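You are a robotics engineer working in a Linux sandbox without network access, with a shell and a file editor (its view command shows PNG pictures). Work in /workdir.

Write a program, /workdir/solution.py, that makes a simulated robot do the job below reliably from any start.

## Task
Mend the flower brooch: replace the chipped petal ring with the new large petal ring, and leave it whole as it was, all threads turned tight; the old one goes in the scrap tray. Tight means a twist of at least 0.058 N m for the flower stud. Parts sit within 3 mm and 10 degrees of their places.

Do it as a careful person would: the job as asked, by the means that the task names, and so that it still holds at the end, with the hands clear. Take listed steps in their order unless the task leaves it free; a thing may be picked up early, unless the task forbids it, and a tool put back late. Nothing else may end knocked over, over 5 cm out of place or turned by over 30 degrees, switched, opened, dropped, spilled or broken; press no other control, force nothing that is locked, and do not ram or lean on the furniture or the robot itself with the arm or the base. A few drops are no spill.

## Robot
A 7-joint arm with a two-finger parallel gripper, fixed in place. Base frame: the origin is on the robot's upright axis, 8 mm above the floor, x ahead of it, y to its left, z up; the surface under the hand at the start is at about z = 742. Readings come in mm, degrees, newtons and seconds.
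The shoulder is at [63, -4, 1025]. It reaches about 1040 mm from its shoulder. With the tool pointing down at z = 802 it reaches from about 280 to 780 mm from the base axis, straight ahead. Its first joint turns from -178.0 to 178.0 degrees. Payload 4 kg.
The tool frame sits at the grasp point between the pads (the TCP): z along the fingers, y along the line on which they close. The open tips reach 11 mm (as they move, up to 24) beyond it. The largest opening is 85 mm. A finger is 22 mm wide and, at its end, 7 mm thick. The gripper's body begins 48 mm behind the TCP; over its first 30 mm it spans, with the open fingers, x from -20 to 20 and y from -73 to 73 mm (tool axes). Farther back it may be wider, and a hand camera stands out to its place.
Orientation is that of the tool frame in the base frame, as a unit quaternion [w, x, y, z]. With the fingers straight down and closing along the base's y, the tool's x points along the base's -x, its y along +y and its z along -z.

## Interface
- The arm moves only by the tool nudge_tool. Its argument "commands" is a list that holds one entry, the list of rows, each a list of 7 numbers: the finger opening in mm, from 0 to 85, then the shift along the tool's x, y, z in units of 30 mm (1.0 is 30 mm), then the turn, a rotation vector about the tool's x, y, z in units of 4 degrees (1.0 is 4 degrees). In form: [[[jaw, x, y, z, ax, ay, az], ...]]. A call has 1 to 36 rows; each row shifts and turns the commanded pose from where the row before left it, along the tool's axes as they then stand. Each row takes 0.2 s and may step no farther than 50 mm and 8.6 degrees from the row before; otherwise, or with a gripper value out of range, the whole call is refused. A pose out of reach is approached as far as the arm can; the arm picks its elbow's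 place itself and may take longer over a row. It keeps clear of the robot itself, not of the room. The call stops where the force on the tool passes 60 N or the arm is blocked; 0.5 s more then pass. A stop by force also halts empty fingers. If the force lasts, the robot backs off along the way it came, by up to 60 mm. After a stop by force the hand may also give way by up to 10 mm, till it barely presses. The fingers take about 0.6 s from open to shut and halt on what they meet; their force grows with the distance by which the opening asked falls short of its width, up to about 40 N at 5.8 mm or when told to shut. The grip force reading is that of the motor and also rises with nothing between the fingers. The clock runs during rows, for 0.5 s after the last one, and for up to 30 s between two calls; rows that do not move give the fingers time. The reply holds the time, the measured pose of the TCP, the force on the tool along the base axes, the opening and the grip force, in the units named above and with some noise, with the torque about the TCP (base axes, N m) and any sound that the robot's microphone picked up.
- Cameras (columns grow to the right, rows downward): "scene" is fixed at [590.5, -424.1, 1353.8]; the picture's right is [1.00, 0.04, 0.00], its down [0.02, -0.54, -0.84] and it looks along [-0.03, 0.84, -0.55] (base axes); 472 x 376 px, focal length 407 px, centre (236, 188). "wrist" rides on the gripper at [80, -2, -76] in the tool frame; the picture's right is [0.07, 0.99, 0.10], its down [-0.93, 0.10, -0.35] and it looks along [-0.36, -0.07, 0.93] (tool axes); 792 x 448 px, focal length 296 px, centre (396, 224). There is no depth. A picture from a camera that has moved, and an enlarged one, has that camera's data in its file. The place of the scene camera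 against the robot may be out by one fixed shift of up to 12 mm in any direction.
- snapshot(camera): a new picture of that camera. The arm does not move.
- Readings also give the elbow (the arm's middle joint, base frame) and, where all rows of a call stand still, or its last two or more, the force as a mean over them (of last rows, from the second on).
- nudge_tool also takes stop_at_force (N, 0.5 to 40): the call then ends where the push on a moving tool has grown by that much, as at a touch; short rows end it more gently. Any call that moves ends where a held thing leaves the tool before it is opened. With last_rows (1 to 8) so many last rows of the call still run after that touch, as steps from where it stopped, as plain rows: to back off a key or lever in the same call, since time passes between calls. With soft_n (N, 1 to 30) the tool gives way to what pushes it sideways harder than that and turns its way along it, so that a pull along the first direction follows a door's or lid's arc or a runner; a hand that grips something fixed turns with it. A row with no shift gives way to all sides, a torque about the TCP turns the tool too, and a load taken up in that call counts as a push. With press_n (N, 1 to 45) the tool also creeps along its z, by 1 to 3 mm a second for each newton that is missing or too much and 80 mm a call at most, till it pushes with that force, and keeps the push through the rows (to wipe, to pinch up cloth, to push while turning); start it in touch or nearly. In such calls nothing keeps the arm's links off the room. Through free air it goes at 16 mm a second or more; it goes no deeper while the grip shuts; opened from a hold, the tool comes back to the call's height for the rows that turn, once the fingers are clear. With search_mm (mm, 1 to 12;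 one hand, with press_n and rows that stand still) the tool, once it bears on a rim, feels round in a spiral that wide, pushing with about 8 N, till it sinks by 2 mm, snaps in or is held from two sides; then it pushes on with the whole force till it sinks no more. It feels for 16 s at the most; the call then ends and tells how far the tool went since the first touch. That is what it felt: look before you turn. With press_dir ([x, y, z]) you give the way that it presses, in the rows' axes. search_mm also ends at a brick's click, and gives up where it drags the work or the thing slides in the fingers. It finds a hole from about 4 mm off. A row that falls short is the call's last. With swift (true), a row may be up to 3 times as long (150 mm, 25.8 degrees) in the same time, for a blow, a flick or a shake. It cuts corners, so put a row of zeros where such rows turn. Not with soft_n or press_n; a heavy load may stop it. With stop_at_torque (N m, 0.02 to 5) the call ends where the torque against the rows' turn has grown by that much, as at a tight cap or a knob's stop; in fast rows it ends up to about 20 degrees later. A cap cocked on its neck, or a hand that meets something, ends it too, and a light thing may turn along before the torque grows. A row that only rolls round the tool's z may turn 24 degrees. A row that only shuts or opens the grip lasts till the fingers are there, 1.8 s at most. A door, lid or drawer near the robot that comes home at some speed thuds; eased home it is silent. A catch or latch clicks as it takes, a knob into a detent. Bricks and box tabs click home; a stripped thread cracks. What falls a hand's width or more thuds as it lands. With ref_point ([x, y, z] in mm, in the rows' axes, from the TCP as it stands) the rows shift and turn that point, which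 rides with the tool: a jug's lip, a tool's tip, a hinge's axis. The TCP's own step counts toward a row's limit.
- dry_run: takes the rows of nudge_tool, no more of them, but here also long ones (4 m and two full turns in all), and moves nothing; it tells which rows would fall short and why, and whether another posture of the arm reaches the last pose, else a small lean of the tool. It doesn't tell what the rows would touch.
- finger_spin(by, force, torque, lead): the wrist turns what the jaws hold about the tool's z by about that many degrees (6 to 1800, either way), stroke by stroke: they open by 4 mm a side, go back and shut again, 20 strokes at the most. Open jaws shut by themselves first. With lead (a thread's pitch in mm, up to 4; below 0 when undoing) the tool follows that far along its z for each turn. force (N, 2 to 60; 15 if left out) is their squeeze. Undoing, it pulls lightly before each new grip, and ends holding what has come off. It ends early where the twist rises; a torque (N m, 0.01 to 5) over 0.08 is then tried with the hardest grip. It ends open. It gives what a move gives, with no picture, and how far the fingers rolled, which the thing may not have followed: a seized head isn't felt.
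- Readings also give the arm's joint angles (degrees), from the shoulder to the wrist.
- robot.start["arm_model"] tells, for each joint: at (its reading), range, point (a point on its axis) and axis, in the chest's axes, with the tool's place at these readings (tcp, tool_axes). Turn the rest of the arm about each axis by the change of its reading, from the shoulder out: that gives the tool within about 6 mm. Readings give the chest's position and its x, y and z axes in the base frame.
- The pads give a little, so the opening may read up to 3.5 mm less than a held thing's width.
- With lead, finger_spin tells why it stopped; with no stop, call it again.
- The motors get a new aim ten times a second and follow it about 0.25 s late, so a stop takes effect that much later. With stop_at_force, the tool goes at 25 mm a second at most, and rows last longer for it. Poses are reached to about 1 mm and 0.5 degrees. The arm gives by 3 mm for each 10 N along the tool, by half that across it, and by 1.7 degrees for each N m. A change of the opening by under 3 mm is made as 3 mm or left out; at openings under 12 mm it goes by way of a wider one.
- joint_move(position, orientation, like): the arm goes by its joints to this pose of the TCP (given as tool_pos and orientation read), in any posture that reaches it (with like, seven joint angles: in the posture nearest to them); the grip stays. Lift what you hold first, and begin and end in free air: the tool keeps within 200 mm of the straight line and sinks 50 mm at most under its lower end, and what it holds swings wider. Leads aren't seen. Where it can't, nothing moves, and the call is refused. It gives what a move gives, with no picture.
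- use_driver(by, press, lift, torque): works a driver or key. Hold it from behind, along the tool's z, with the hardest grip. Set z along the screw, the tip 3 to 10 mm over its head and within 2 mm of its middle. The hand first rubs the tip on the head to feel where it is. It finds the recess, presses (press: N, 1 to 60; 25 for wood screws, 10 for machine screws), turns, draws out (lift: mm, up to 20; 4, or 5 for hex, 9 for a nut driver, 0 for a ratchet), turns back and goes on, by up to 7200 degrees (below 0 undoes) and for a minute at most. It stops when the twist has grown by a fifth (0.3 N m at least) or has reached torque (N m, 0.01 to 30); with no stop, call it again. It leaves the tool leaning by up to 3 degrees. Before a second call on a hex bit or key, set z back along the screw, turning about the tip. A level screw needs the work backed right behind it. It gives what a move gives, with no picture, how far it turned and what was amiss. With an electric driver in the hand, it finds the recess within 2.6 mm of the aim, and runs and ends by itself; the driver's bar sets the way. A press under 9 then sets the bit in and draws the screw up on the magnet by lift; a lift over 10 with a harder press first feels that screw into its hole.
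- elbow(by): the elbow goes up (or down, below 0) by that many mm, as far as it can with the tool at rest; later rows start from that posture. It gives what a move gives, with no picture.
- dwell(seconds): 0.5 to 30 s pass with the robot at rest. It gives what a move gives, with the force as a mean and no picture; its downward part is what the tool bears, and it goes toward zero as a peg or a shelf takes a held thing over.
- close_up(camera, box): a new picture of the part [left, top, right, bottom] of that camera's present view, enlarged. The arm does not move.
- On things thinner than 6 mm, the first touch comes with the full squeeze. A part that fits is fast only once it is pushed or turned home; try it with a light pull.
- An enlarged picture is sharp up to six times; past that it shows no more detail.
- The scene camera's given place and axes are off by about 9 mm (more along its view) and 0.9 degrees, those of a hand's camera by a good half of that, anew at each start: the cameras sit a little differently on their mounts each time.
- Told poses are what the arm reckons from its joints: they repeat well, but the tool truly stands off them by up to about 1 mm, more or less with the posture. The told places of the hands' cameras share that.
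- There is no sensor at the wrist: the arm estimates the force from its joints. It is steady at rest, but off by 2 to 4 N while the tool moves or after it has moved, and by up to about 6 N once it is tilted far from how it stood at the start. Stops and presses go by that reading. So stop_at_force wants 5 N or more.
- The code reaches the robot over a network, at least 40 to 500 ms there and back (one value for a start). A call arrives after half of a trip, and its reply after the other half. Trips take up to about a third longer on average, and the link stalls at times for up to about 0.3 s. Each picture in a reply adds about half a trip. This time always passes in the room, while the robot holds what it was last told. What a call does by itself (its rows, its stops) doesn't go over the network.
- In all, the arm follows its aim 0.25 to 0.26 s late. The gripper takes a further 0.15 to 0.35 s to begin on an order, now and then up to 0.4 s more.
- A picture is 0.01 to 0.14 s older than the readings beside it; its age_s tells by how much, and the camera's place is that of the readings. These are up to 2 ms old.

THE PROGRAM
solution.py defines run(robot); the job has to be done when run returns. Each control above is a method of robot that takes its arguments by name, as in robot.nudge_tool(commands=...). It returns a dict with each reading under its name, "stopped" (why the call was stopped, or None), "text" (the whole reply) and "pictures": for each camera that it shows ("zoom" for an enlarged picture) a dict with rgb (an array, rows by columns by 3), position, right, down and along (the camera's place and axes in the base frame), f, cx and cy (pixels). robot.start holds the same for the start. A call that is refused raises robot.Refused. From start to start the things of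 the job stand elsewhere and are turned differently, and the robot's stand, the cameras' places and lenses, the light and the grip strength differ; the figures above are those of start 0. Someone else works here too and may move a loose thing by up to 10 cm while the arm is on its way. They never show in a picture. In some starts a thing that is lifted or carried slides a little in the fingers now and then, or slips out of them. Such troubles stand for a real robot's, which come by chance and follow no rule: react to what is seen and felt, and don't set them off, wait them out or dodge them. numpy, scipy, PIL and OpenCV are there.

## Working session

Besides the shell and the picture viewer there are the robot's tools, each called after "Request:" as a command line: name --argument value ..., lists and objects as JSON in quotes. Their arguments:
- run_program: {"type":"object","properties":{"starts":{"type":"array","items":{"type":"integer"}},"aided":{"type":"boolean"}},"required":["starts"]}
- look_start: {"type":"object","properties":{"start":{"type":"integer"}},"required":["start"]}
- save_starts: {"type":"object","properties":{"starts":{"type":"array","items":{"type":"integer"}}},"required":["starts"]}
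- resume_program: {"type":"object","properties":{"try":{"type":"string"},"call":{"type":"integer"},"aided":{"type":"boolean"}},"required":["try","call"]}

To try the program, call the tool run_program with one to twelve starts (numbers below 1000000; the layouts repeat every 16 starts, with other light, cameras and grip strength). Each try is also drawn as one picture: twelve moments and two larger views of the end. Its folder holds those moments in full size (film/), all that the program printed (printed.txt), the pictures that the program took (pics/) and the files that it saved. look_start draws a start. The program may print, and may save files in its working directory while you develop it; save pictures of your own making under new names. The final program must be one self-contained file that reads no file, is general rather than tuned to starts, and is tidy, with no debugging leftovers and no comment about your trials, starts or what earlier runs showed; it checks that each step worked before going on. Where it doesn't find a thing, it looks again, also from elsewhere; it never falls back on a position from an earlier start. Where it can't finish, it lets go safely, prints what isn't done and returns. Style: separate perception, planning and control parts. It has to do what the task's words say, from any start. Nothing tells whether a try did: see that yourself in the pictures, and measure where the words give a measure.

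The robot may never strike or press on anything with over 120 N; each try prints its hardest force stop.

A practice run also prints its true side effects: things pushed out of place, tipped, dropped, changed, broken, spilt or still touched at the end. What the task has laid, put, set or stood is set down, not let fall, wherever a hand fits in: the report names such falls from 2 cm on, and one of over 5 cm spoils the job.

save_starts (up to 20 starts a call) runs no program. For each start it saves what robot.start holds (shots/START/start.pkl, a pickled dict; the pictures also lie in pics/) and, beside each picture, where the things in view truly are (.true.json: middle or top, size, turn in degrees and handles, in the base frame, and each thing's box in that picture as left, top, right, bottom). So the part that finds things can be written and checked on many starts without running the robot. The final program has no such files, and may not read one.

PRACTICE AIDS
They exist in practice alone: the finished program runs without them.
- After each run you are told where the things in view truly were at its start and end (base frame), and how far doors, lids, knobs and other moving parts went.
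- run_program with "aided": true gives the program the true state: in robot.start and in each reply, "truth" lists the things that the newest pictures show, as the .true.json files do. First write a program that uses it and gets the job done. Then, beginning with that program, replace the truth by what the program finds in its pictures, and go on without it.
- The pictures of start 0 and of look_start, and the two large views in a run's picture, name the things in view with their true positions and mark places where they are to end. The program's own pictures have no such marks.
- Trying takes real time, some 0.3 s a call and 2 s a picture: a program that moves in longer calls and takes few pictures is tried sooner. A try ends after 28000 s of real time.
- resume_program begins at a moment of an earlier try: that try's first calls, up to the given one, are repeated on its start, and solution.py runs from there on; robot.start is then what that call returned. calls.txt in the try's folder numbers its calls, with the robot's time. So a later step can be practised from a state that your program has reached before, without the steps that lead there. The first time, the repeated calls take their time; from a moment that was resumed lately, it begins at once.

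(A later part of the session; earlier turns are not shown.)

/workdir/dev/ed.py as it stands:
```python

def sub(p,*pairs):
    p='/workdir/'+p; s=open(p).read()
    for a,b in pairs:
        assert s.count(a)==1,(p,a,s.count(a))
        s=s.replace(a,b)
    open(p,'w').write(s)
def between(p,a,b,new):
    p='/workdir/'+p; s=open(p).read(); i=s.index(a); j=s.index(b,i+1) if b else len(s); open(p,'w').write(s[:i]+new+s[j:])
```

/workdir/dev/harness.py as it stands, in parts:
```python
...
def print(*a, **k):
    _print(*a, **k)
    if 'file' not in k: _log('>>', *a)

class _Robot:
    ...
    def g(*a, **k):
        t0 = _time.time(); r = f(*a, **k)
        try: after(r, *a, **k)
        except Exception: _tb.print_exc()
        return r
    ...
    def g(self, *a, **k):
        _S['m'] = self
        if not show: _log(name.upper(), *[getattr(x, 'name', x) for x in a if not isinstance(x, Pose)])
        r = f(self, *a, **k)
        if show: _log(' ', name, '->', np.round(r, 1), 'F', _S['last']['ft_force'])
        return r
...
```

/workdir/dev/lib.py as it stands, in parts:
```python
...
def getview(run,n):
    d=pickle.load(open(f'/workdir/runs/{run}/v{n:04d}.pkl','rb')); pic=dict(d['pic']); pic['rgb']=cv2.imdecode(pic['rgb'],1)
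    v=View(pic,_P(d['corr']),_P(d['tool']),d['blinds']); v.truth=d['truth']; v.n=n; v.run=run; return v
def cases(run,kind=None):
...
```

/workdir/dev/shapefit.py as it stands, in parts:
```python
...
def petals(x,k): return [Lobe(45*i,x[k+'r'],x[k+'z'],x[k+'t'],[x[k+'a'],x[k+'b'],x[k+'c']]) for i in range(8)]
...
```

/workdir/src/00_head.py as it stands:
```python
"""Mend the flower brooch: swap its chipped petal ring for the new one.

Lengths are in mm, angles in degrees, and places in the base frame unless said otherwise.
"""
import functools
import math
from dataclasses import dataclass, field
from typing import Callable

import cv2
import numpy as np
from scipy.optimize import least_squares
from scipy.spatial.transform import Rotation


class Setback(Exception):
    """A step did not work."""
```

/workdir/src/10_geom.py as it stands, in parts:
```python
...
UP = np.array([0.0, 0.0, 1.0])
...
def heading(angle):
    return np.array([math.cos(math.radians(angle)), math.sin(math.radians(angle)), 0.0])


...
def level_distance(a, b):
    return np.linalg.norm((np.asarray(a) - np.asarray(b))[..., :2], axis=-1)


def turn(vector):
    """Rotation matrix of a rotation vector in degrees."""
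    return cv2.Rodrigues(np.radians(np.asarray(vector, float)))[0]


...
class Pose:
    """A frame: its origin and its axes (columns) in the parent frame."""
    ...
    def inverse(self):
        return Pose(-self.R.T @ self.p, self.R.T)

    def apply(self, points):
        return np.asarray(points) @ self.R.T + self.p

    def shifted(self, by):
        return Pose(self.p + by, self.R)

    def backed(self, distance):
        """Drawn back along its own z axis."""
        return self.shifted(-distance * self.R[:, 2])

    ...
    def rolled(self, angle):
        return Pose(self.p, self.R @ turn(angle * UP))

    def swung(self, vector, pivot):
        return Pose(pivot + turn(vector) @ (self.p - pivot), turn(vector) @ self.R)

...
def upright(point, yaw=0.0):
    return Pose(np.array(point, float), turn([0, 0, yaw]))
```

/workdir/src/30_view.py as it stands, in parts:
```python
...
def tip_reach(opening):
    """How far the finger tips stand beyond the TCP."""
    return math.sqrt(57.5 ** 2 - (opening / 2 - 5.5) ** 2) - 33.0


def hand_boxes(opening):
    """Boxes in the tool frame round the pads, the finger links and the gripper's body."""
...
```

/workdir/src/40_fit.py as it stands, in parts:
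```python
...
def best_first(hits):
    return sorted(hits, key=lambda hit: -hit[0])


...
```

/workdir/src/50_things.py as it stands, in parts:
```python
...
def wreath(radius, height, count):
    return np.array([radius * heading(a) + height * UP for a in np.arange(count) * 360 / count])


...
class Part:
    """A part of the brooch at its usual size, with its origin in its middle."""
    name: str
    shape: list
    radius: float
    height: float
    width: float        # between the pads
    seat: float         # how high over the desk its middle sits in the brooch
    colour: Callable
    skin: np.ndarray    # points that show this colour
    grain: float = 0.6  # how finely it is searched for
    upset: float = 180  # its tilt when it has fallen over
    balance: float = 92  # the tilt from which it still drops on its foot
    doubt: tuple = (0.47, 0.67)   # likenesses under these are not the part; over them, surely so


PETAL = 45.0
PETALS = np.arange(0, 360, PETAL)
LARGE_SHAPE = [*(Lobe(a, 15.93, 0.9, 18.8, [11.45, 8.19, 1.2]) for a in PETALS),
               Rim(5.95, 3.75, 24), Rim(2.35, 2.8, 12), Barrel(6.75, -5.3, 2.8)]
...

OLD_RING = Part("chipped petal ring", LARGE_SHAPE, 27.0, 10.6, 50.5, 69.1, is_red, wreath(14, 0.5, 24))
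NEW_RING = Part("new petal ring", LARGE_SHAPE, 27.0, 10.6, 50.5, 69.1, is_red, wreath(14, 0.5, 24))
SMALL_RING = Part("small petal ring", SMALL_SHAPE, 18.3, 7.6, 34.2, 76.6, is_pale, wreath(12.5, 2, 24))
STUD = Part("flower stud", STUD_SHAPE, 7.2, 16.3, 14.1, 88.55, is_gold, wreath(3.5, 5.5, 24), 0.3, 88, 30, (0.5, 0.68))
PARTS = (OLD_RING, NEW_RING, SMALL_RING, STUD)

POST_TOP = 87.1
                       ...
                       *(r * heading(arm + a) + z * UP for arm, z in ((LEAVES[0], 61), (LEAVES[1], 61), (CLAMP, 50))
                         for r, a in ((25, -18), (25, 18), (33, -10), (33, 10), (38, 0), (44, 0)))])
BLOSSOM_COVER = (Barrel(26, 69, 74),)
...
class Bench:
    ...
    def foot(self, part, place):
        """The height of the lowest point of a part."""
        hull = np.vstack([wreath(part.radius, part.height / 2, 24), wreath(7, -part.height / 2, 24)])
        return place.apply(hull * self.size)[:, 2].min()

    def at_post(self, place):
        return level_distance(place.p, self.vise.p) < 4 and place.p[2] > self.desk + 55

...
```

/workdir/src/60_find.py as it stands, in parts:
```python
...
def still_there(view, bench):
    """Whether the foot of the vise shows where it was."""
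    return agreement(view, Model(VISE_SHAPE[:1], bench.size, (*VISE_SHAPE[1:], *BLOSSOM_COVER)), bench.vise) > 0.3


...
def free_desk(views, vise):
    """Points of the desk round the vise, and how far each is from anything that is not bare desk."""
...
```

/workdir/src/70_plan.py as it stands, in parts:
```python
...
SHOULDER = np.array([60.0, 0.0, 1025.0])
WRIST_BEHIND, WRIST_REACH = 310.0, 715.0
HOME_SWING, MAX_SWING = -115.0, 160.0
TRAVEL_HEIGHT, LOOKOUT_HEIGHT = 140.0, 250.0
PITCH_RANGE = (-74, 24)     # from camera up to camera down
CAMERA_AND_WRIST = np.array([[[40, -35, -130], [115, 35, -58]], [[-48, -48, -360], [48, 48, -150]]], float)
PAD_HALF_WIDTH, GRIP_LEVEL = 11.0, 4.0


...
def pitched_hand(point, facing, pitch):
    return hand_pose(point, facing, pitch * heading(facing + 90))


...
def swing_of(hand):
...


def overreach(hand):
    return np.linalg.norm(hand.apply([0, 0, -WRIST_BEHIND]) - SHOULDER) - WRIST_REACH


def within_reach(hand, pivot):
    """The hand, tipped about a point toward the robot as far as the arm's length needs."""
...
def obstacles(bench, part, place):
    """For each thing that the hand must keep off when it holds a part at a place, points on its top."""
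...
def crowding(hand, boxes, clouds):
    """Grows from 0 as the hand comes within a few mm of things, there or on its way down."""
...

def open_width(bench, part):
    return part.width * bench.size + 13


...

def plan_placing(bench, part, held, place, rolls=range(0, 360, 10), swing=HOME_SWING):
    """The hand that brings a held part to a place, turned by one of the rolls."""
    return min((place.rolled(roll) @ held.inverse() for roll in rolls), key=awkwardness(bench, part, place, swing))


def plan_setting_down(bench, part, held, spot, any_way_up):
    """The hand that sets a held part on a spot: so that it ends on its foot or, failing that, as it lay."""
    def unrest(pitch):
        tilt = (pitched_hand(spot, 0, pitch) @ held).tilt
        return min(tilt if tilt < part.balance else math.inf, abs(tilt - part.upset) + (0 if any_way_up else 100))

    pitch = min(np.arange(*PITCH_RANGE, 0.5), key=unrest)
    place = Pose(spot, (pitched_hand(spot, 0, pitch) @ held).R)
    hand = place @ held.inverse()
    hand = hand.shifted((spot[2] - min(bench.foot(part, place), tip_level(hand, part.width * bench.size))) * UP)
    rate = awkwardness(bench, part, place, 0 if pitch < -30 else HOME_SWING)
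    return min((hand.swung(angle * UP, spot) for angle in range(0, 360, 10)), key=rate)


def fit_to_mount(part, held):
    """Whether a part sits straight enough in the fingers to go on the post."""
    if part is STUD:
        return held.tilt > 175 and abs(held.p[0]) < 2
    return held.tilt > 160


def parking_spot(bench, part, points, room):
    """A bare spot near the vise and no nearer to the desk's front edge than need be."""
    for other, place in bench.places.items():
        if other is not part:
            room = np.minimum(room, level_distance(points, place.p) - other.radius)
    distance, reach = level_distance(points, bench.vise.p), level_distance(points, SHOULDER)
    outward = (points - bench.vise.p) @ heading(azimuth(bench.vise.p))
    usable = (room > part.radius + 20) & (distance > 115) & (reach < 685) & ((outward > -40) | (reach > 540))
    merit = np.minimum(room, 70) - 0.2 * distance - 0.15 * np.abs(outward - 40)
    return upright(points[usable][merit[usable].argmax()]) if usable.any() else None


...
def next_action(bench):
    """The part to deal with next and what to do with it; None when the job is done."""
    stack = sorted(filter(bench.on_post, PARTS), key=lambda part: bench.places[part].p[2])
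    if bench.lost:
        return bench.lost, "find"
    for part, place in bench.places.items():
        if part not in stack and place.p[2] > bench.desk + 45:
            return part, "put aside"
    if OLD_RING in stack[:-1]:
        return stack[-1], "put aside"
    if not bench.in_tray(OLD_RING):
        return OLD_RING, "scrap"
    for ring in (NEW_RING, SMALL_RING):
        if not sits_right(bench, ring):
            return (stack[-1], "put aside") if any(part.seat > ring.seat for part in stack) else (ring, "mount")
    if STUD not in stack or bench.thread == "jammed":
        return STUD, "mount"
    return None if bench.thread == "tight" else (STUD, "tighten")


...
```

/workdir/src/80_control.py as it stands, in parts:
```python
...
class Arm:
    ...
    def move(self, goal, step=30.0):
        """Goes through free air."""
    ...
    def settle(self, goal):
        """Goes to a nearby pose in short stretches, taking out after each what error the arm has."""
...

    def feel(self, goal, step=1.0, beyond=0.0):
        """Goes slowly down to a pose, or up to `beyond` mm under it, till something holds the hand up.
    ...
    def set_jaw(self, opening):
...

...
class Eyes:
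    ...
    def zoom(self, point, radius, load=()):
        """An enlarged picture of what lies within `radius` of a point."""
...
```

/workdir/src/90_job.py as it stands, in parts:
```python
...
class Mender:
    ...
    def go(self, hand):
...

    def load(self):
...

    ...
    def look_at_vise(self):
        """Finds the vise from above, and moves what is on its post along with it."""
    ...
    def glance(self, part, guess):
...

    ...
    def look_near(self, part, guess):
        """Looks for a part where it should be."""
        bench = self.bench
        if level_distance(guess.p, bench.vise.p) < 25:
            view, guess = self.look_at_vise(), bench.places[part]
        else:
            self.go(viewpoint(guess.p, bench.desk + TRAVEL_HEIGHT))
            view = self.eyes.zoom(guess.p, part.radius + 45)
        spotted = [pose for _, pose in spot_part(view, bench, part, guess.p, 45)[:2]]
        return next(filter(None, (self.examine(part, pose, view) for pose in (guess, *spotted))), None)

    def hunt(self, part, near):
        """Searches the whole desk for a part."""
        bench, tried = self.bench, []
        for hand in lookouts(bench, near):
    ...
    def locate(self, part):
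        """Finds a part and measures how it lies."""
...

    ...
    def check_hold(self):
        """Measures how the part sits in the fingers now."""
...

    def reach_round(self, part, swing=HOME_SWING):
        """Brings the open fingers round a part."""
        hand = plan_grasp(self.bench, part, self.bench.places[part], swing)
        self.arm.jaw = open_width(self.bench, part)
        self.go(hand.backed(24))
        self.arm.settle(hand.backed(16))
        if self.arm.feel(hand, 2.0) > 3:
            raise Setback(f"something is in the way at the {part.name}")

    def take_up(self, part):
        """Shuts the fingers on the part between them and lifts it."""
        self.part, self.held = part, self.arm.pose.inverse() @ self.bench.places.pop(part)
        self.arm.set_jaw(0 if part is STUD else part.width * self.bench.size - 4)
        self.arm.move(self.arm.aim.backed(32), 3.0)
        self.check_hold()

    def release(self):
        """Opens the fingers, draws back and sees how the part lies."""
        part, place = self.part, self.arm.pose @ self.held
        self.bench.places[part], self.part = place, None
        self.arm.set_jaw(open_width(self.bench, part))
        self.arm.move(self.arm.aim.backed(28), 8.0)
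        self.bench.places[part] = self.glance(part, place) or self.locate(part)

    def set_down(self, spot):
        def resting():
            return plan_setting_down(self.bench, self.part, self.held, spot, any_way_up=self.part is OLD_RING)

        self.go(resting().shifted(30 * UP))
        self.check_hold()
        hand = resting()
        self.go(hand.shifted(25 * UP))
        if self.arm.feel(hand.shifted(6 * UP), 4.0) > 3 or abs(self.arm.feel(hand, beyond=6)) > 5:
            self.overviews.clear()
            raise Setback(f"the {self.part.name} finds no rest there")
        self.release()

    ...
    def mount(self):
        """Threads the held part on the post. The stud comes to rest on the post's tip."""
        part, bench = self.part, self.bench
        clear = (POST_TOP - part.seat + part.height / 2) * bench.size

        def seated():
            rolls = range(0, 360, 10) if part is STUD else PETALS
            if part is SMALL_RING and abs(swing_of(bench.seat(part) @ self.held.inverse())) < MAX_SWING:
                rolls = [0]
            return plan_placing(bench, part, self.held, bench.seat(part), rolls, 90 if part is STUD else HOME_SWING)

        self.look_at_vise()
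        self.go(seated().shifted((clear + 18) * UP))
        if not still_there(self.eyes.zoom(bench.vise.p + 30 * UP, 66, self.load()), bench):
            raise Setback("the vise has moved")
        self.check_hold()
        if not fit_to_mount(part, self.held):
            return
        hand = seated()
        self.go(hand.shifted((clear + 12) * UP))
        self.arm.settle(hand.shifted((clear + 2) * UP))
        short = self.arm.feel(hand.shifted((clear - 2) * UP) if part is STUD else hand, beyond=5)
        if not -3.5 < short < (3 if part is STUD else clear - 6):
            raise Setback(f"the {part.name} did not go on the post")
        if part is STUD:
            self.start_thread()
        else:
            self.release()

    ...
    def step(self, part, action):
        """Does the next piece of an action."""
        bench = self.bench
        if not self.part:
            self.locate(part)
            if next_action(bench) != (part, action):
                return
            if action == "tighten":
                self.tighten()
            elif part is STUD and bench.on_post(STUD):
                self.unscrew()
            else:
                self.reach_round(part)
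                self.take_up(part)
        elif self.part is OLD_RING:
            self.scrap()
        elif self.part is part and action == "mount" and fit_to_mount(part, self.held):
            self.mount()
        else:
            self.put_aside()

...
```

```bash
cd /workdir && cp -r src old/src_v2 && cat > /tmp/e.py <<'E'
exec(open('/workdir/dev/ed.py').read())
P='src/70_plan.py'
sub(P,("WRIST_BEHIND, WRIST_REACH = 310.0, 715.0","WRIST_BEHIND, WRIST_REACH, WRIST_CRAMPED = 310.0, 715.0, 420.0"),
("""PITCH_RANGE = (-74, 24)     # from camera up to camera down
CAMERA_AND_WRIST = np.array([[[40, -35, -130], [115, 35, -58]], [[-48, -48, -360], [48, 48, -150]]], float)
PAD_HALF_WIDTH, GRIP_LEVEL = 11.0, 4.0
""","""PITCH_RANGE = (-60, 30)     # from camera up to camera down
CAMERA_AND_WRIST = np.array([[[40, -35, -130], [115, 35, -58]], [[-60, -46, -140], [60, 46, -92]],
                             [[-48, -48, -360], [75, 48, -140]]], float)
PAD_HALF_WIDTH, GRIP_LEVEL = 11.0, 4.0
FACE_DOWN = Pose(np.zeros(3), turn([180, 0, 0])).rolled(PETAL / 2)
"""))
between(P,'def open_width','def plan_placing','''def needs_pinch(bench, part, place):
    """A ring that lies on its face offers the pads no hold but the sides of two petals."""
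    return part is not STUD and place.tilt > 170 and not bench.at_post(place)


def jaw_openings(bench, part, place):
    """The openings with which to reach round a part and to hold it."""
    if needs_pinch(bench, part, place):
        return part.pinch[0] * bench.size + np.array([6, -3])
    return part.width * bench.size + 13, 0 if part is STUD else part.width * bench.size - 4


def awkwardness(bench, part, place, swing):
    """A rating of hands at a part: low with room all round, within easy reach and near the given swing."""
    clouds, opening = obstacles(bench, part, place), jaw_openings(bench, part, place)[0]
    boxes = np.vstack([CAMERA_AND_WRIST, hand_boxes(opening - 13), hand_boxes(opening)])

    def rate(hand):
        lowest = hand.p[2] + np.min(CAMERA_AND_WRIST * hand.R[2], axis=1).sum(1).min()
        cramp = min(WRIST_CRAMPED, level_distance(hand.p, SHOULDER) - 50) - level_distance(wrist_of(hand), SHOULDER)
        strains = overreach(hand), cramp / 5, bench.desk + 10 - lowest, 10 * (abs(swing_of(hand)) - MAX_SWING)
        return crowding(hand, boxes, clouds) + 5 * np.maximum(strains, 0).sum() + abs(swing_of(hand) - swing) / 45

    return rate


def tip_level(hand, opening):
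    """The height of the lowest corner of the finger tips."""
    return hand.apply([0, 0, tip_reach(opening)])[2] - np.abs(hand.R[2, :2]) @ [PAD_HALF_WIDTH, opening / 2]


def grip_on(bench, part, place, roll, pitch):
    """The hand round a part, with its finger tips a little over what the part stands on."""
    width, clearance = part.width * bench.size, 2.5 if part is STUD and bench.at_post(place) else 1.3
    hand = (place @ pitched_hand(GRIP_LEVEL * UP, roll, pitch)).backed(tip_reach(width) - GRIP_LEVEL)
    if bench.at_post(place) and place.tilt > 160:
        return hand
    hand = hand.backed(clearance - part.height * bench.size / 2)
    return hand.backed(max(0.0, bench.foot(part, place) + clearance - tip_level(hand, width)) / -hand.R[2, 2])


def pinch_on(bench, part, place, roll):
    """The hand with the far corners of its pads beside two petals of a ring that lies on its face."""
    width, distance = np.multiply(part.pinch, bench.size)
    corner = place.p + distance * heading(place.yaw + roll) - part.height * bench.size / 2 * UP
    return pitched_hand(corner, place.yaw + roll, -6) @ upright([PAD_HALF_WIDTH, 0, -tip_reach(width)])


def plan_grasp(bench, part, place, swing=HOME_SWING):
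    """Rings are taken across two pairs of petals, the stud by its barrel.

    A part that has fallen over is taken so that pitching the camera up will stand it on its foot.
    """
    if place.tilt < 2.5:
        place = upright(place.p, place.yaw)
    rate, rolls = awkwardness(bench, part, place, swing), range(0, 360, 10) if part is STUD else PETALS + PETAL / 2
    if needs_pinch(bench, part, place):
        return min((pinch_on(bench, part, place, roll) for roll in rolls), key=rate)
    grips = []
    for pitch in [0] if bench.at_post(place) and place.tilt < 20 else range(-180, 180, 10):
        askew = min(0.6 * abs(pitch), 10 + 0.5 * max(0, -pitch % 360 - part.balance - 30))
        hands = (grip_on(bench, part, place, roll, pitch) for roll in rolls)
        grips += [(-rate(hand) - askew - 0.2 * (180 - hand.tilt) - 40 * abs(hand.R[2, 1]), hand)
                  for hand in hands if hand.tilt > 127]
    return best_first(grips)[0][1]


def close_viewpoint(bench, part, place):
    """A hand just short of where it would take a part that stood there, but higher beside the vise."""
    hand = plan_grasp(bench, part, place if place.tilt < 20 else upright(place.p)).backed(30)
    if not bench.at_post(place) and level_distance(place.p, bench.vise.p) < part.radius + 60:
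        hand = hand.backed(max(0.0, bench.desk + 120 - hand.p[2]))
    return within_reach(hand, place.p)


''')
between(P,'def plan_setting_down','def parking_spot','''def plan_setting_down(bench, part, held, spot, any_way_up):
    """The hand that sets a held part on a spot: so that it ends on its foot or, failing that, as it lay."""
    def unrest(pitch):
        tilt = (pitched_hand(spot, 0, pitch) @ held).tilt
        on_foot = tilt + 3 * max(0, tilt + 15 - part.balance) if tilt < part.balance else math.inf
        return min(on_foot, 2 * abs(tilt - part.upset) + (0 if any_way_up else 200)) + 1.5 * max(0, abs(pitch) - 30)

    place = Pose(spot, (pitched_hand(spot, 0, min(np.arange(*PITCH_RANGE, 0.5), key=unrest)) @ held).R)
    hand = place @ held.inverse()
    hand = hand.shifted((spot[2] - min(bench.foot(part, place), tip_level(hand, part.width * bench.size))) * UP)
    rate = awkwardness(bench, part, place, HOME_SWING)
    return min((hand.swung(angle * UP, spot) for angle in range(0, 360, 10)), key=rate)


def goes_on_post(bench, part, held):
    """Whether a held part is due on the post, and sits straight enough in the fingers for that.

    A ring that lay on its face goes on the bare post, where the pads can get round it to turn it over.
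    """
    if part is not STUD and held.tilt < 15:
        return not any(map(bench.on_post, PARTS))
    straight = held.tilt > 175 and abs(held.p[0]) < 2 if part is STUD else held.tilt > 160
    return straight and next_action(bench) == (part, "mount")


''')
sub(P,("""def overreach(hand):
    return np.linalg.norm(hand.apply([0, 0, -WRIST_BEHIND]) - SHOULDER) - WRIST_REACH
""","""def wrist_of(hand):
    return hand.backed(WRIST_BEHIND).p


def overreach(hand):
    return np.linalg.norm(wrist_of(hand) - SHOULDER) - WRIST_REACH
"""),("""        return OLD_RING, "scrap"
""","""        return OLD_RING, "scrap"
    for ring in (SMALL_RING, NEW_RING):
        if ring in bench.places and needs_pinch(bench, ring, bench.places[ring]):
            return (stack[-1], "put aside") if stack else (ring, "mount")
"""))
between(P,'def plan_placing','def plan_setting_down','''def plan_mounting(bench, part, held):
    """The hand that brings a held part to its seat, and how far over that the part clears the post."""
    seat = bench.seat(part) if held.tilt > 90 else bench.seat(NEW_RING) @ FACE_DOWN
    rolls, swing = (range(0, 360, 10), 90) if part is STUD else (PETALS, HOME_SWING)
    if part is SMALL_RING and held.tilt > 90 and abs(swing_of(seat @ held.inverse())) < MAX_SWING:
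        rolls = [0]
    hand = min((seat.rolled(roll) @ held.inverse() for roll in rolls), key=awkwardness(bench, part, seat, swing))
    return hand, bench.desk + (POST_TOP + part.height / 2) * bench.size - seat.p[2]


''')
sub('src/50_things.py',("""    grain: float = 0.6  # how""","""    pinch: tuple = ()   # how wide two petals are, and how far from the middle
    grain: float = 0.6  # how"""),
("is_pale, wreath(12.5, 2, 24))","is_pale, wreath(12.5, 2, 24), (20.5, 11.6))"),
('"chipped petal ring", LARGE_SHAPE, 27.0, 10.6, 50.5, 69.1, is_red, wreath(14, 0.5, 24))','"chipped petal ring", LARGE_SHAPE, 27.0, 10.6, 50.5, 69.1, is_red, wreath(14, 0.5, 24), (29.4, 16))'),
('Part("new petal ring", LARGE_SHAPE, 27.0, 10.6, 50.5, 69.1, is_red, wreath(14, 0.5, 24))','replace(OLD_RING, name="new petal ring")'),
("wreath(3.5, 5.5, 24), 0.3, 88, 30, (0.5, 0.68))","wreath(3.5, 5.5, 24),\n            grain=0.3, upset=88, balance=30, doubt=(0.5, 0.68))"),
("((25, -18), (25, 18),","((17, -24), (17, 24), (25, -18), (25, 18),"))
sub('src/00_head.py',("dataclass, field","dataclass, field, replace"))
J='src/90_job.py'
between(J,'    def reach_round','    def set_down','''    def reach_round(self, part, swing=HOME_SWING):
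        """Brings the open fingers round a part; for a pinch, their tips go right down to what it lies on."""
        bench, place = self.bench, self.bench.places[part]
        hand = plan_grasp(bench, part, place, swing)
        self.arm.jaw = jaw_openings(bench, part, place)[0]
        self.go(hand.backed(24))
        height, step, beyond = (10, 1.0, 5) if needs_pinch(bench, part, place) else (16, 2.0, 0)
        self.arm.settle(hand.backed(height))
        if self.arm.feel(hand, step, beyond) > 3:
            raise Setback(f"something is in the way at the {part.name}")

    def take_up(self, part):
        """Shuts the fingers on the part between them and lifts it."""
        place = self.bench.places.pop(part)
        self.part, self.held = part, self.arm.pose.inverse() @ place
        self.arm.set_jaw(jaw_openings(self.bench, part, place)[1])
        self.arm.move(self.arm.aim.shifted(32 * UP) if self.bench.at_post(place) else self.arm.aim.backed(32), 3.0)
        self.check_hold()

    def release(self):
        """Opens the fingers, draws back and sees how the part lies."""
        part, place = self.part, self.arm.pose @ self.held
        self.bench.places[part], self.part = place, None
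        self.arm.set_jaw(jaw_openings(self.bench, part, place)[0])
        self.arm.move(self.arm.aim.backed(28), 8.0)
        self.bench.places[part] = (place.tilt < 20 and self.glance(part, place)) or self.locate(part)

''')
between(J,'''        clear = (POST_TOP''','''        self.go(hand.shifted((clear + 12)''','''        self.look_at_vise()
        hand, clear = plan_mounting(bench, part, self.held)
        self.go(hand.shifted((clear + 18) * UP))
        if not still_there(self.eyes.zoom(bench.vise.p + 30 * UP, 66, self.load()), bench):
            raise Setback("the vise has moved")
        self.check_hold()
        if not goes_on_post(bench, part, self.held):
            return
        hand, clear = plan_mounting(bench, part, self.held)
''')
sub(J,('elif self.part is part and action == "mount" and fit_to_mount(part, self.held):','elif goes_on_post(bench, self.part, self.held):'))
E
python3 /tmp/e.py; grep -n "open_width\|fit_to_mount\|plan_placing" src/*.py; cat > dev/t5.py <<'E'
exec(open('/workdir/dev/lib.py').read())
def d(h): return f"lean {180-h.tilt:.0f} pitch {math.degrees(math.asin(-h.R[2,0])):.0f} swing {swing_of(h):.0f} wrist {level_distance(wrist_of(h),SHOULDER):.0f} z {h.p[2]-b.desk:.0f}"
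for run in ('016_start12','016_start13','017_start31','022_start171'):
    c=list(cases(run,'free'))[0]; b=c['bench']; fd=free_desk([getview(run,n) for n in c['views']],b.vise); print(run,round(level_distance(b.vise.p,SHOULDER)))
    b.places={}; b.places[STUD]=parking_spot(b,STUD,*fd)
    for part,place in ((NEW_RING,(b.seat(NEW_RING)@FACE_DOWN).shifted(-1.5*UP)),(SMALL_RING,(b.seat(NEW_RING)@FACE_DOWN).shifted(-2.4*UP)),*((STUD,Pose(b.places[STUD].p+7.5*UP,turn(t*heading(a)))) for t,a in((88,0),(88,120),(88,240),(148,60),(173,0)))):
        t=time.time(); h=plan_grasp(b,part,place); t=time.time()-t; held=h.inverse()@place; s=parking_spot(b,part,*fd).p; g=plan_setting_down(b,part,held,s,False)
        print(' ',part.name[:5],round(place.tilt),d(h),'rate %.0f'%awkwardness(b,part,place,HOME_SWING)(h),held.p.round(),'|',d(g),'tilt %.0f rate %.0f drop %.1f'%((g@held).tilt,awkwardness(b,part,g@held,HOME_SWING)(g),b.foot(part,g@held)-b.desk))
E
python3 dev/t5.py
```

```text
src/90_job.py:110:            self.arm.jaw = open_width(bench, part) + 10
016_start12 469
  new p 180 lean 20 pitch 20 swing -112 wrist 437 z 80 rate 1 [-1.  0. 13.] | lean 20 pitch 20 swing -115 wrist 429 z 23 tilt 180 rate 0 drop 6.2
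  small 180 lean 10 pitch 10 swing -113 wrist 449 z 82 rate 5 [-1. -0. 15.] | lean 10 pitch 10 swing -115 wrist 443 z 25 tilt 180 rate 0 drop 6.1
  flowe 88 lean 2 pitch -2 swing -124 wrist 527 z 26 rate 0 [-4.  0. 19.] | lean 2 pitch -2 swing -114 wrist 526 z 26 tilt 88 rate 0 drop 0.0
  flowe 88 lean 28 pitch 28 swing -4 wrist 683 z 28 rate 2 [-3.  0. 25.] | lean 45 pitch -45 swing -116 wrist 656 z 30 tilt 15 rate 0 drop 0.0
  flowe 88 lean 28 pitch 28 swing 114 wrist 476 z 28 rate 5 [-3.  0. 25.] | lean 45 pitch -45 swing -116 wrist 656 z 30 tilt 15 rate 0 drop 0.0
  flowe 148 lean 28 pitch 28 swing -63 wrist 608 z 25 rate 2 [-3.  0. 21.] | lean 32 pitch -32 swing -115 wrist 615 z 27 tilt 88 rate 0 drop 0.0
  flowe 173 lean 25 pitch 25 swing -84 wrist 576 z 27 rate 1 [-2.  0. 23.] | lean 60 pitch -60 swing -116 wrist 693 z 22 tilt 90 rate 0 drop 1.6
016_start13 645
  new p 180 lean 10 pitch 10 swing -49 wrist 683 z 82 rate 1 [-1.  0. 13.] | lean 10 pitch 10 swing -112 wrist 540 z 22 tilt 180 rate 0 drop 4.4
  small 180 lean 10 pitch 10 swing -49 wrist 683 z 83 rate 5 [-1.  0. 15.] | lean 10 pitch 10 swing -112 wrist 540 z 25 tilt 180 rate 0 drop 6.0
  flowe 88 lean 13 pitch 8 swing -130 wrist 608 z 28 rate 0 [-4.  0. 22.] | lean 60 pitch -60 swing -83 wrist 700 z 24 tilt 20 rate 54 drop 0.0
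  flowe 88 lean 2 pitch -2 swing -11 wrist 677 z 26 rate 2 [-4. -0. 19.] | lean 2 pitch -2 swing -111 wrist 687 z 26 tilt 88 rate 0 drop 0.0
  flowe 88 lean 18 pitch 18 swing 108 wrist 658 z 28 rate 5 [-4.  0. 23.] | lean 55 pitch -55 swing -83 wrist 696 z 26 tilt 15 rate 2 drop 0.0
  flowe 148 lean 8 pitch 8 swing -71 wrist 701 z 24 rate 1 [-3.  0. 17.] | lean 52 pitch -52 swing -62 wrist 604 z 24 tilt 88 rate 8 drop 4.0
  flowe 173 lean 3 pitch 3 swing -141 wrist 665 z 25 rate 1 [-1.  0. 17.] | lean 60 pitch -60 swing -82 wrist 699 z 22 tilt 110 rate 79 drop 2.7
017_start31 671
  new p 180 lean 20 pitch 20 swing -84 wrist 691 z 81 rate 1 [-1.  0. 13.] | lean 20 pitch 20 swing -114 wrist 523 z 23 tilt 180 rate 0 drop 6.1
  small 180 lean 10 pitch 10 swing -84 wrist 679 z 84 rate 4 [-1.  0. 15.] | lean 10 pitch 10 swing -114 wrist 539 z 25 tilt 180 rate 0 drop 5.9
  flowe 88 lean 28 pitch 28 swing -145 wrist 442 z 28 rate 1 [-3.  0. 25.] | lean 45 pitch -45 swing -118 wrist 703 z 30 tilt 15 rate 0 drop 0.0
  flowe 88 lean 2 pitch -2 swing -26 wrist 560 z 26 rate 2 [-4.  0. 19.] | lean 2 pitch -2 swing -116 wrist 570 z 26 tilt 88 rate 0 drop 0.0
  flowe 88 lean 28 pitch 28 swing 92 wrist 579 z 28 rate 5 [-3.  0. 25.] | lean 45 pitch -45 swing -118 wrist 703 z 30 tilt 15 rate 0 drop 0.0
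  flowe 148 lean 29 pitch 28 swing -92 wrist 550 z 25 rate 1 [-3.  0. 22.] | lean 32 pitch -32 swing -117 wrist 662 z 28 tilt 88 rate 0 drop 0.0
  flowe 173 lean 33 pitch 33 swing -145 wrist 426 z 26 rate 1 [-3.  0. 24.] | lean 52 pitch -52 swing -58 wrist 475 z 24 tilt 88 rate 1 drop 0.0
022_start171 555
  new p 180 lean 20 pitch 20 swing -26 wrist 657 z 81 rate 2 [-1.  0. 13.] | lean 20 pitch 20 swing -97 wrist 625 z 23 tilt 180 rate 0 drop 6.1
  small 180 lean 10 pitch 10 swing -26 wrist 607 z 83 rate 6 [-1.  0. 15.] | lean 10 pitch 10 swing -97 wrist 625 z 25 tilt 180 rate 0 drop 6.0
  flowe 88 lean 28 pitch 28 swing -104 wrist 585 z 28 rate 0 [-3.  0. 25.] | lean 45 pitch -45 swing 36 wrist 434 z 30 tilt 15 rate 3 drop 0.0
  flowe 88 lean 18 pitch 18 swing 15 wrist 709 z 28 rate 3 [-4.  0. 23.] | lean 55 pitch -55 swing 46 wrist 456 z 26 tilt 15 rate 4 drop 0.0
  flowe 88 lean 2 pitch -2 swing 135 wrist 611 z 26 rate 6 [-4.  0. 19.] | lean 2 pitch -2 swing -115 wrist 609 z 26 tilt 88 rate 0 drop 0.0
  flowe 148 lean 18 pitch 18 swing -45 wrist 684 z 25 rate 2 [-3.  0. 19.] | lean 42 pitch -42 swing -106 wrist 696 z 26 tilt 88 rate 1 drop 2.0
  flowe 173 lean 33 pitch 33 swing -104 wrist 585 z 26 rate 0 [-3.  0. 24.] | lean 52 pitch -52 swing 46 wrist 459 z 24 tilt 88 rate 4 drop 0.0
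```

```bash
cd /workdir && ls && wc -l src/* && cat src/00_head.py src/10_geom.py src/20_solids.py
```

```text
dev
old
pics
runs
shots
solution.py
src
start0
tab.py
   19 src/00_head.py
   91 src/10_geom.py
  111 src/20_solids.py
   62 src/30_view.py
  170 src/40_fit.py
  128 src/50_things.py
  238 src/60_find.py
  281 src/70_plan.py
  136 src/80_control.py
  367 src/90_job.py
 1603 total
"""Mend the flower brooch: swap its chipped petal ring for the new one.

Lengths are in mm, angles in degrees, and places in the base frame unless said otherwise.
"""
import functools
import math
from dataclasses import dataclass, field, replace
from typing import Callable

import cv2
import numpy as np
from scipy.optimize import least_squares
from scipy.spatial.transform import Rotation


class Setback(Exception):
    """A step did not work."""


# --------------------------------------------------------------------------- geometry

UP = np.array([0.0, 0.0, 1.0])


def unit(v):
    return v / np.maximum(np.linalg.norm(v, axis=-1, keepdims=True), 1e-9)


def wrap(angle, period=360.0):
    return (angle + period / 2) % period - period / 2


def heading(angle):
    return np.array([math.cos(math.radians(angle)), math.sin(math.radians(angle)), 0.0])


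def bearing(v):
    return math.degrees(math.atan2(v[1], v[0]))


def at_height(point, z):
    return np.array([point[0], point[1], z], float)


def level_distance(a, b):
    return np.linalg.norm((np.asarray(a) - np.asarray(b))[..., :2], axis=-1)


def turn(vector):
    """Rotation matrix of a rotation vector in degrees."""
    return cv2.Rodrigues(np.radians(np.asarray(vector, float)))[0]


def turn_vector(matrix):
    return Rotation.from_matrix(matrix).as_rotvec(degrees=True)


@dataclass
class Pose:
    """A frame: its origin and its axes (columns) in the parent frame."""
    p: np.ndarray
    R: np.ndarray

    def __matmul__(self, other):
        return Pose(self.p + self.R @ other.p, self.R @ other.R)

    def inverse(self):
        return Pose(-self.R.T @ self.p, self.R.T)

    def apply(self, points):
        return np.asarray(points) @ self.R.T + self.p

    def shifted(self, by):
        return Pose(self.p + by, self.R)

    def backed(self, distance):
        """Drawn back along its own z axis."""
        return self.shifted(-distance * self.R[:, 2])

    def nudged(self, numbers):
        """Shifted by numbers[:3] and turned about its origin by numbers[3:6]."""
        return Pose(self.p + numbers[:3], turn(numbers[3:6]) @ self.R)

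    def rolled(self, angle):
        return Pose(self.p, self.R @ turn(angle * UP))

    def swung(self, vector, pivot):
        return Pose(pivot + turn(vector) @ (self.p - pivot), turn(vector) @ self.R)

    def gap_to(self, other):
        """The shift and the turn that lead to another pose."""
        return other.p - self.p, turn_vector(other.R @ self.R.T)

    def near(self, other, distance, angle):
        shift, twist = self.gap_to(other)
        return np.linalg.norm(shift) < distance and np.linalg.norm(twist) < angle

    @property
    def tilt(self):
        return math.degrees(math.acos(np.clip(self.R[2, 2], -1, 1)))

    @property
    def yaw(self):
        return bearing(self.R[:, 0])


def upright(point, yaw=0.0):
    return Pose(np.array(point, float), turn([0, 0, yaw]))


# --------------------------------------------------------------------------- perception: shapes
# Every piece gives its contour as seen from an eye (points and tangents) and tells which
# points it hides from that eye.

def circle_points(count):
    angles = (np.arange(count) + 0.5) * 2 * np.pi / count
    return np.cos(angles)[:, None], np.sin(angles)[:, None]


class Lobe:
    """An ellipsoid that points away from the z axis: a petal, a leaf or a dome."""

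    def __init__(self, angle, radius, height, rise, half_axes, count=28):
        self.centre = radius * heading(angle) + height * UP
        self.stretch = turn([0, 0, angle]) @ turn([0, -rise, 0]) @ np.diag(half_axes)
        self.shrink = np.linalg.inv(self.stretch)
        self.count = count

    def contour(self, eye):
        e = self.shrink @ (eye - self.centre)
        u = unit(np.cross(e, [1.0, 0.01, 0.0]))
        v = np.cross(unit(e), u)
        cos, sin = circle_points(self.count)
        points = e / (e @ e) + math.sqrt(1 - 1 / (e @ e)) * (cos * u + sin * v)
        return points @ self.stretch.T + self.centre, (cos * v - sin * u) @ self.stretch.T

    def hides(self, points, eye):
        start = (points - self.centre) @ self.shrink.T
        ray = unit((eye - points) @ self.shrink.T)
        nearest = start + np.maximum(-np.sum(start * ray, 1), 0)[:, None] * ray
        return np.sum(nearest ** 2, 1) < 0.98


class Rim:
    """A level circle round the z axis."""

    def __init__(self, radius, height, count=32):
        cos, sin = circle_points(count)
        self.points = np.hstack([radius * cos, radius * sin, np.full_like(cos, height)])
        self.tangents = np.hstack([-sin, cos, 0 * cos])

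    def contour(self, eye):
        return self.points, self.tangents

    def hides(self, points, eye):
        return np.zeros(len(points), bool)


class Frame(Rim):
    """The straight sides of a level rectangle."""

    def __init__(self, length, width, height, count=20):
        steps = np.linspace(-0.8, 0.8, count)[:, None]
        sides = [(heading(a), heading(a + 90)) for a in (0, 90, 180, 270)]
        square = np.vstack([out + steps * along for out, along in sides])
        self.points = square * [length / 2, width / 2, 0] + height * UP
        self.tangents = np.vstack([np.tile(along, (count, 1)) for _, along in sides])


class Barrel:
    """A cylinder round the z axis; its contour is its two sides."""

    def __init__(self, radius, low, high, count=0):
        self.radius, self.low, self.high, self.count = radius, low, high, count

    def contour(self, eye):
        spread = math.degrees(math.acos(min(1.0, self.radius / max(math.hypot(*eye[:2]), 1e-6))))
        heights = np.linspace(self.low, self.high, self.count + 2)[1:-1, None] * UP
        points = np.vstack([self.radius * heading(bearing(eye) + s) + heights for s in (-spread, spread)])
        return points, np.tile(UP, (len(points), 1))

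    def hides(self, points, eye):
        ray = eye - points + 1e-9
        span = np.sort((np.array([self.low + 0.05, self.high - 0.05]) - points[:, 2:]) / ray[:, 2:], axis=1)
        along = -np.sum(points[:, :2] * ray[:, :2], 1) / np.sum(ray[:, :2] ** 2, 1)
        along = np.clip(along, np.maximum(span[:, 0], 0), span[:, 1])
        gap = np.linalg.norm(points[:, :2] + along[:, None] * ray[:, :2], axis=1)
        return (span[:, 1] > 0) & (gap < self.radius - 0.05)


class Lathe:
    """A convex, turned solid, given as (radius, height) from its foot up."""

    def __init__(self, *profile, count=72):
        self.radii, self.heights = np.transpose(profile)
        self.surface, self.count = np.vstack([Rim(radius, height, 60).points for radius, height in profile]), count

    def contour(self, eye):
        u = unit(np.cross(eye, [1.0, 0.01, 0.0]))
        rays = (self.surface - eye) @ np.column_stack([u, np.cross(unit(eye), u), unit(eye)])
        corners = cv2.convexHull((rays[:, :2] / rays[:, 2:]).astype(np.float32), returnPoints=False).ravel()
        loop = self.surface[np.append(corners, corners[0])]
        sides = np.diff(loop, axis=0)
        way = np.r_[0, np.cumsum(np.linalg.norm(np.cross(sides, eye), axis=1))]
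        part, side = np.modf(np.interp((np.arange(self.count) + 0.5) / self.count, way / way[-1], np.arange(len(way))))
        side = side.astype(int)
        return loop[side] + part[:, None] * sides[side], sides[side]

    def hides(self, points, eye):
        probes = points + np.reshape([0.3, 0.8, 1.6, 3, 5, 8, 12], (-1, 1, 1)) * unit(eye - points)
        radii = np.interp(probes[..., 2], self.heights, self.radii, left=0, right=0)
        return np.any(np.hypot(probes[..., 0], probes[..., 1]) < radii - 0.03, axis=0)


def outline(shape, eye, cover=()):
    """The contour of a shape (a list of pieces) that neither it nor `cover` hides."""
    points, tangents = (np.vstack(a) for a in zip(*(piece.contour(eye) for piece in shape)))
    hidden = np.any([piece.hides(points, eye) for piece in (*shape, *cover)], axis=0)
    return points[~hidden], unit(tangents[~hidden])
```

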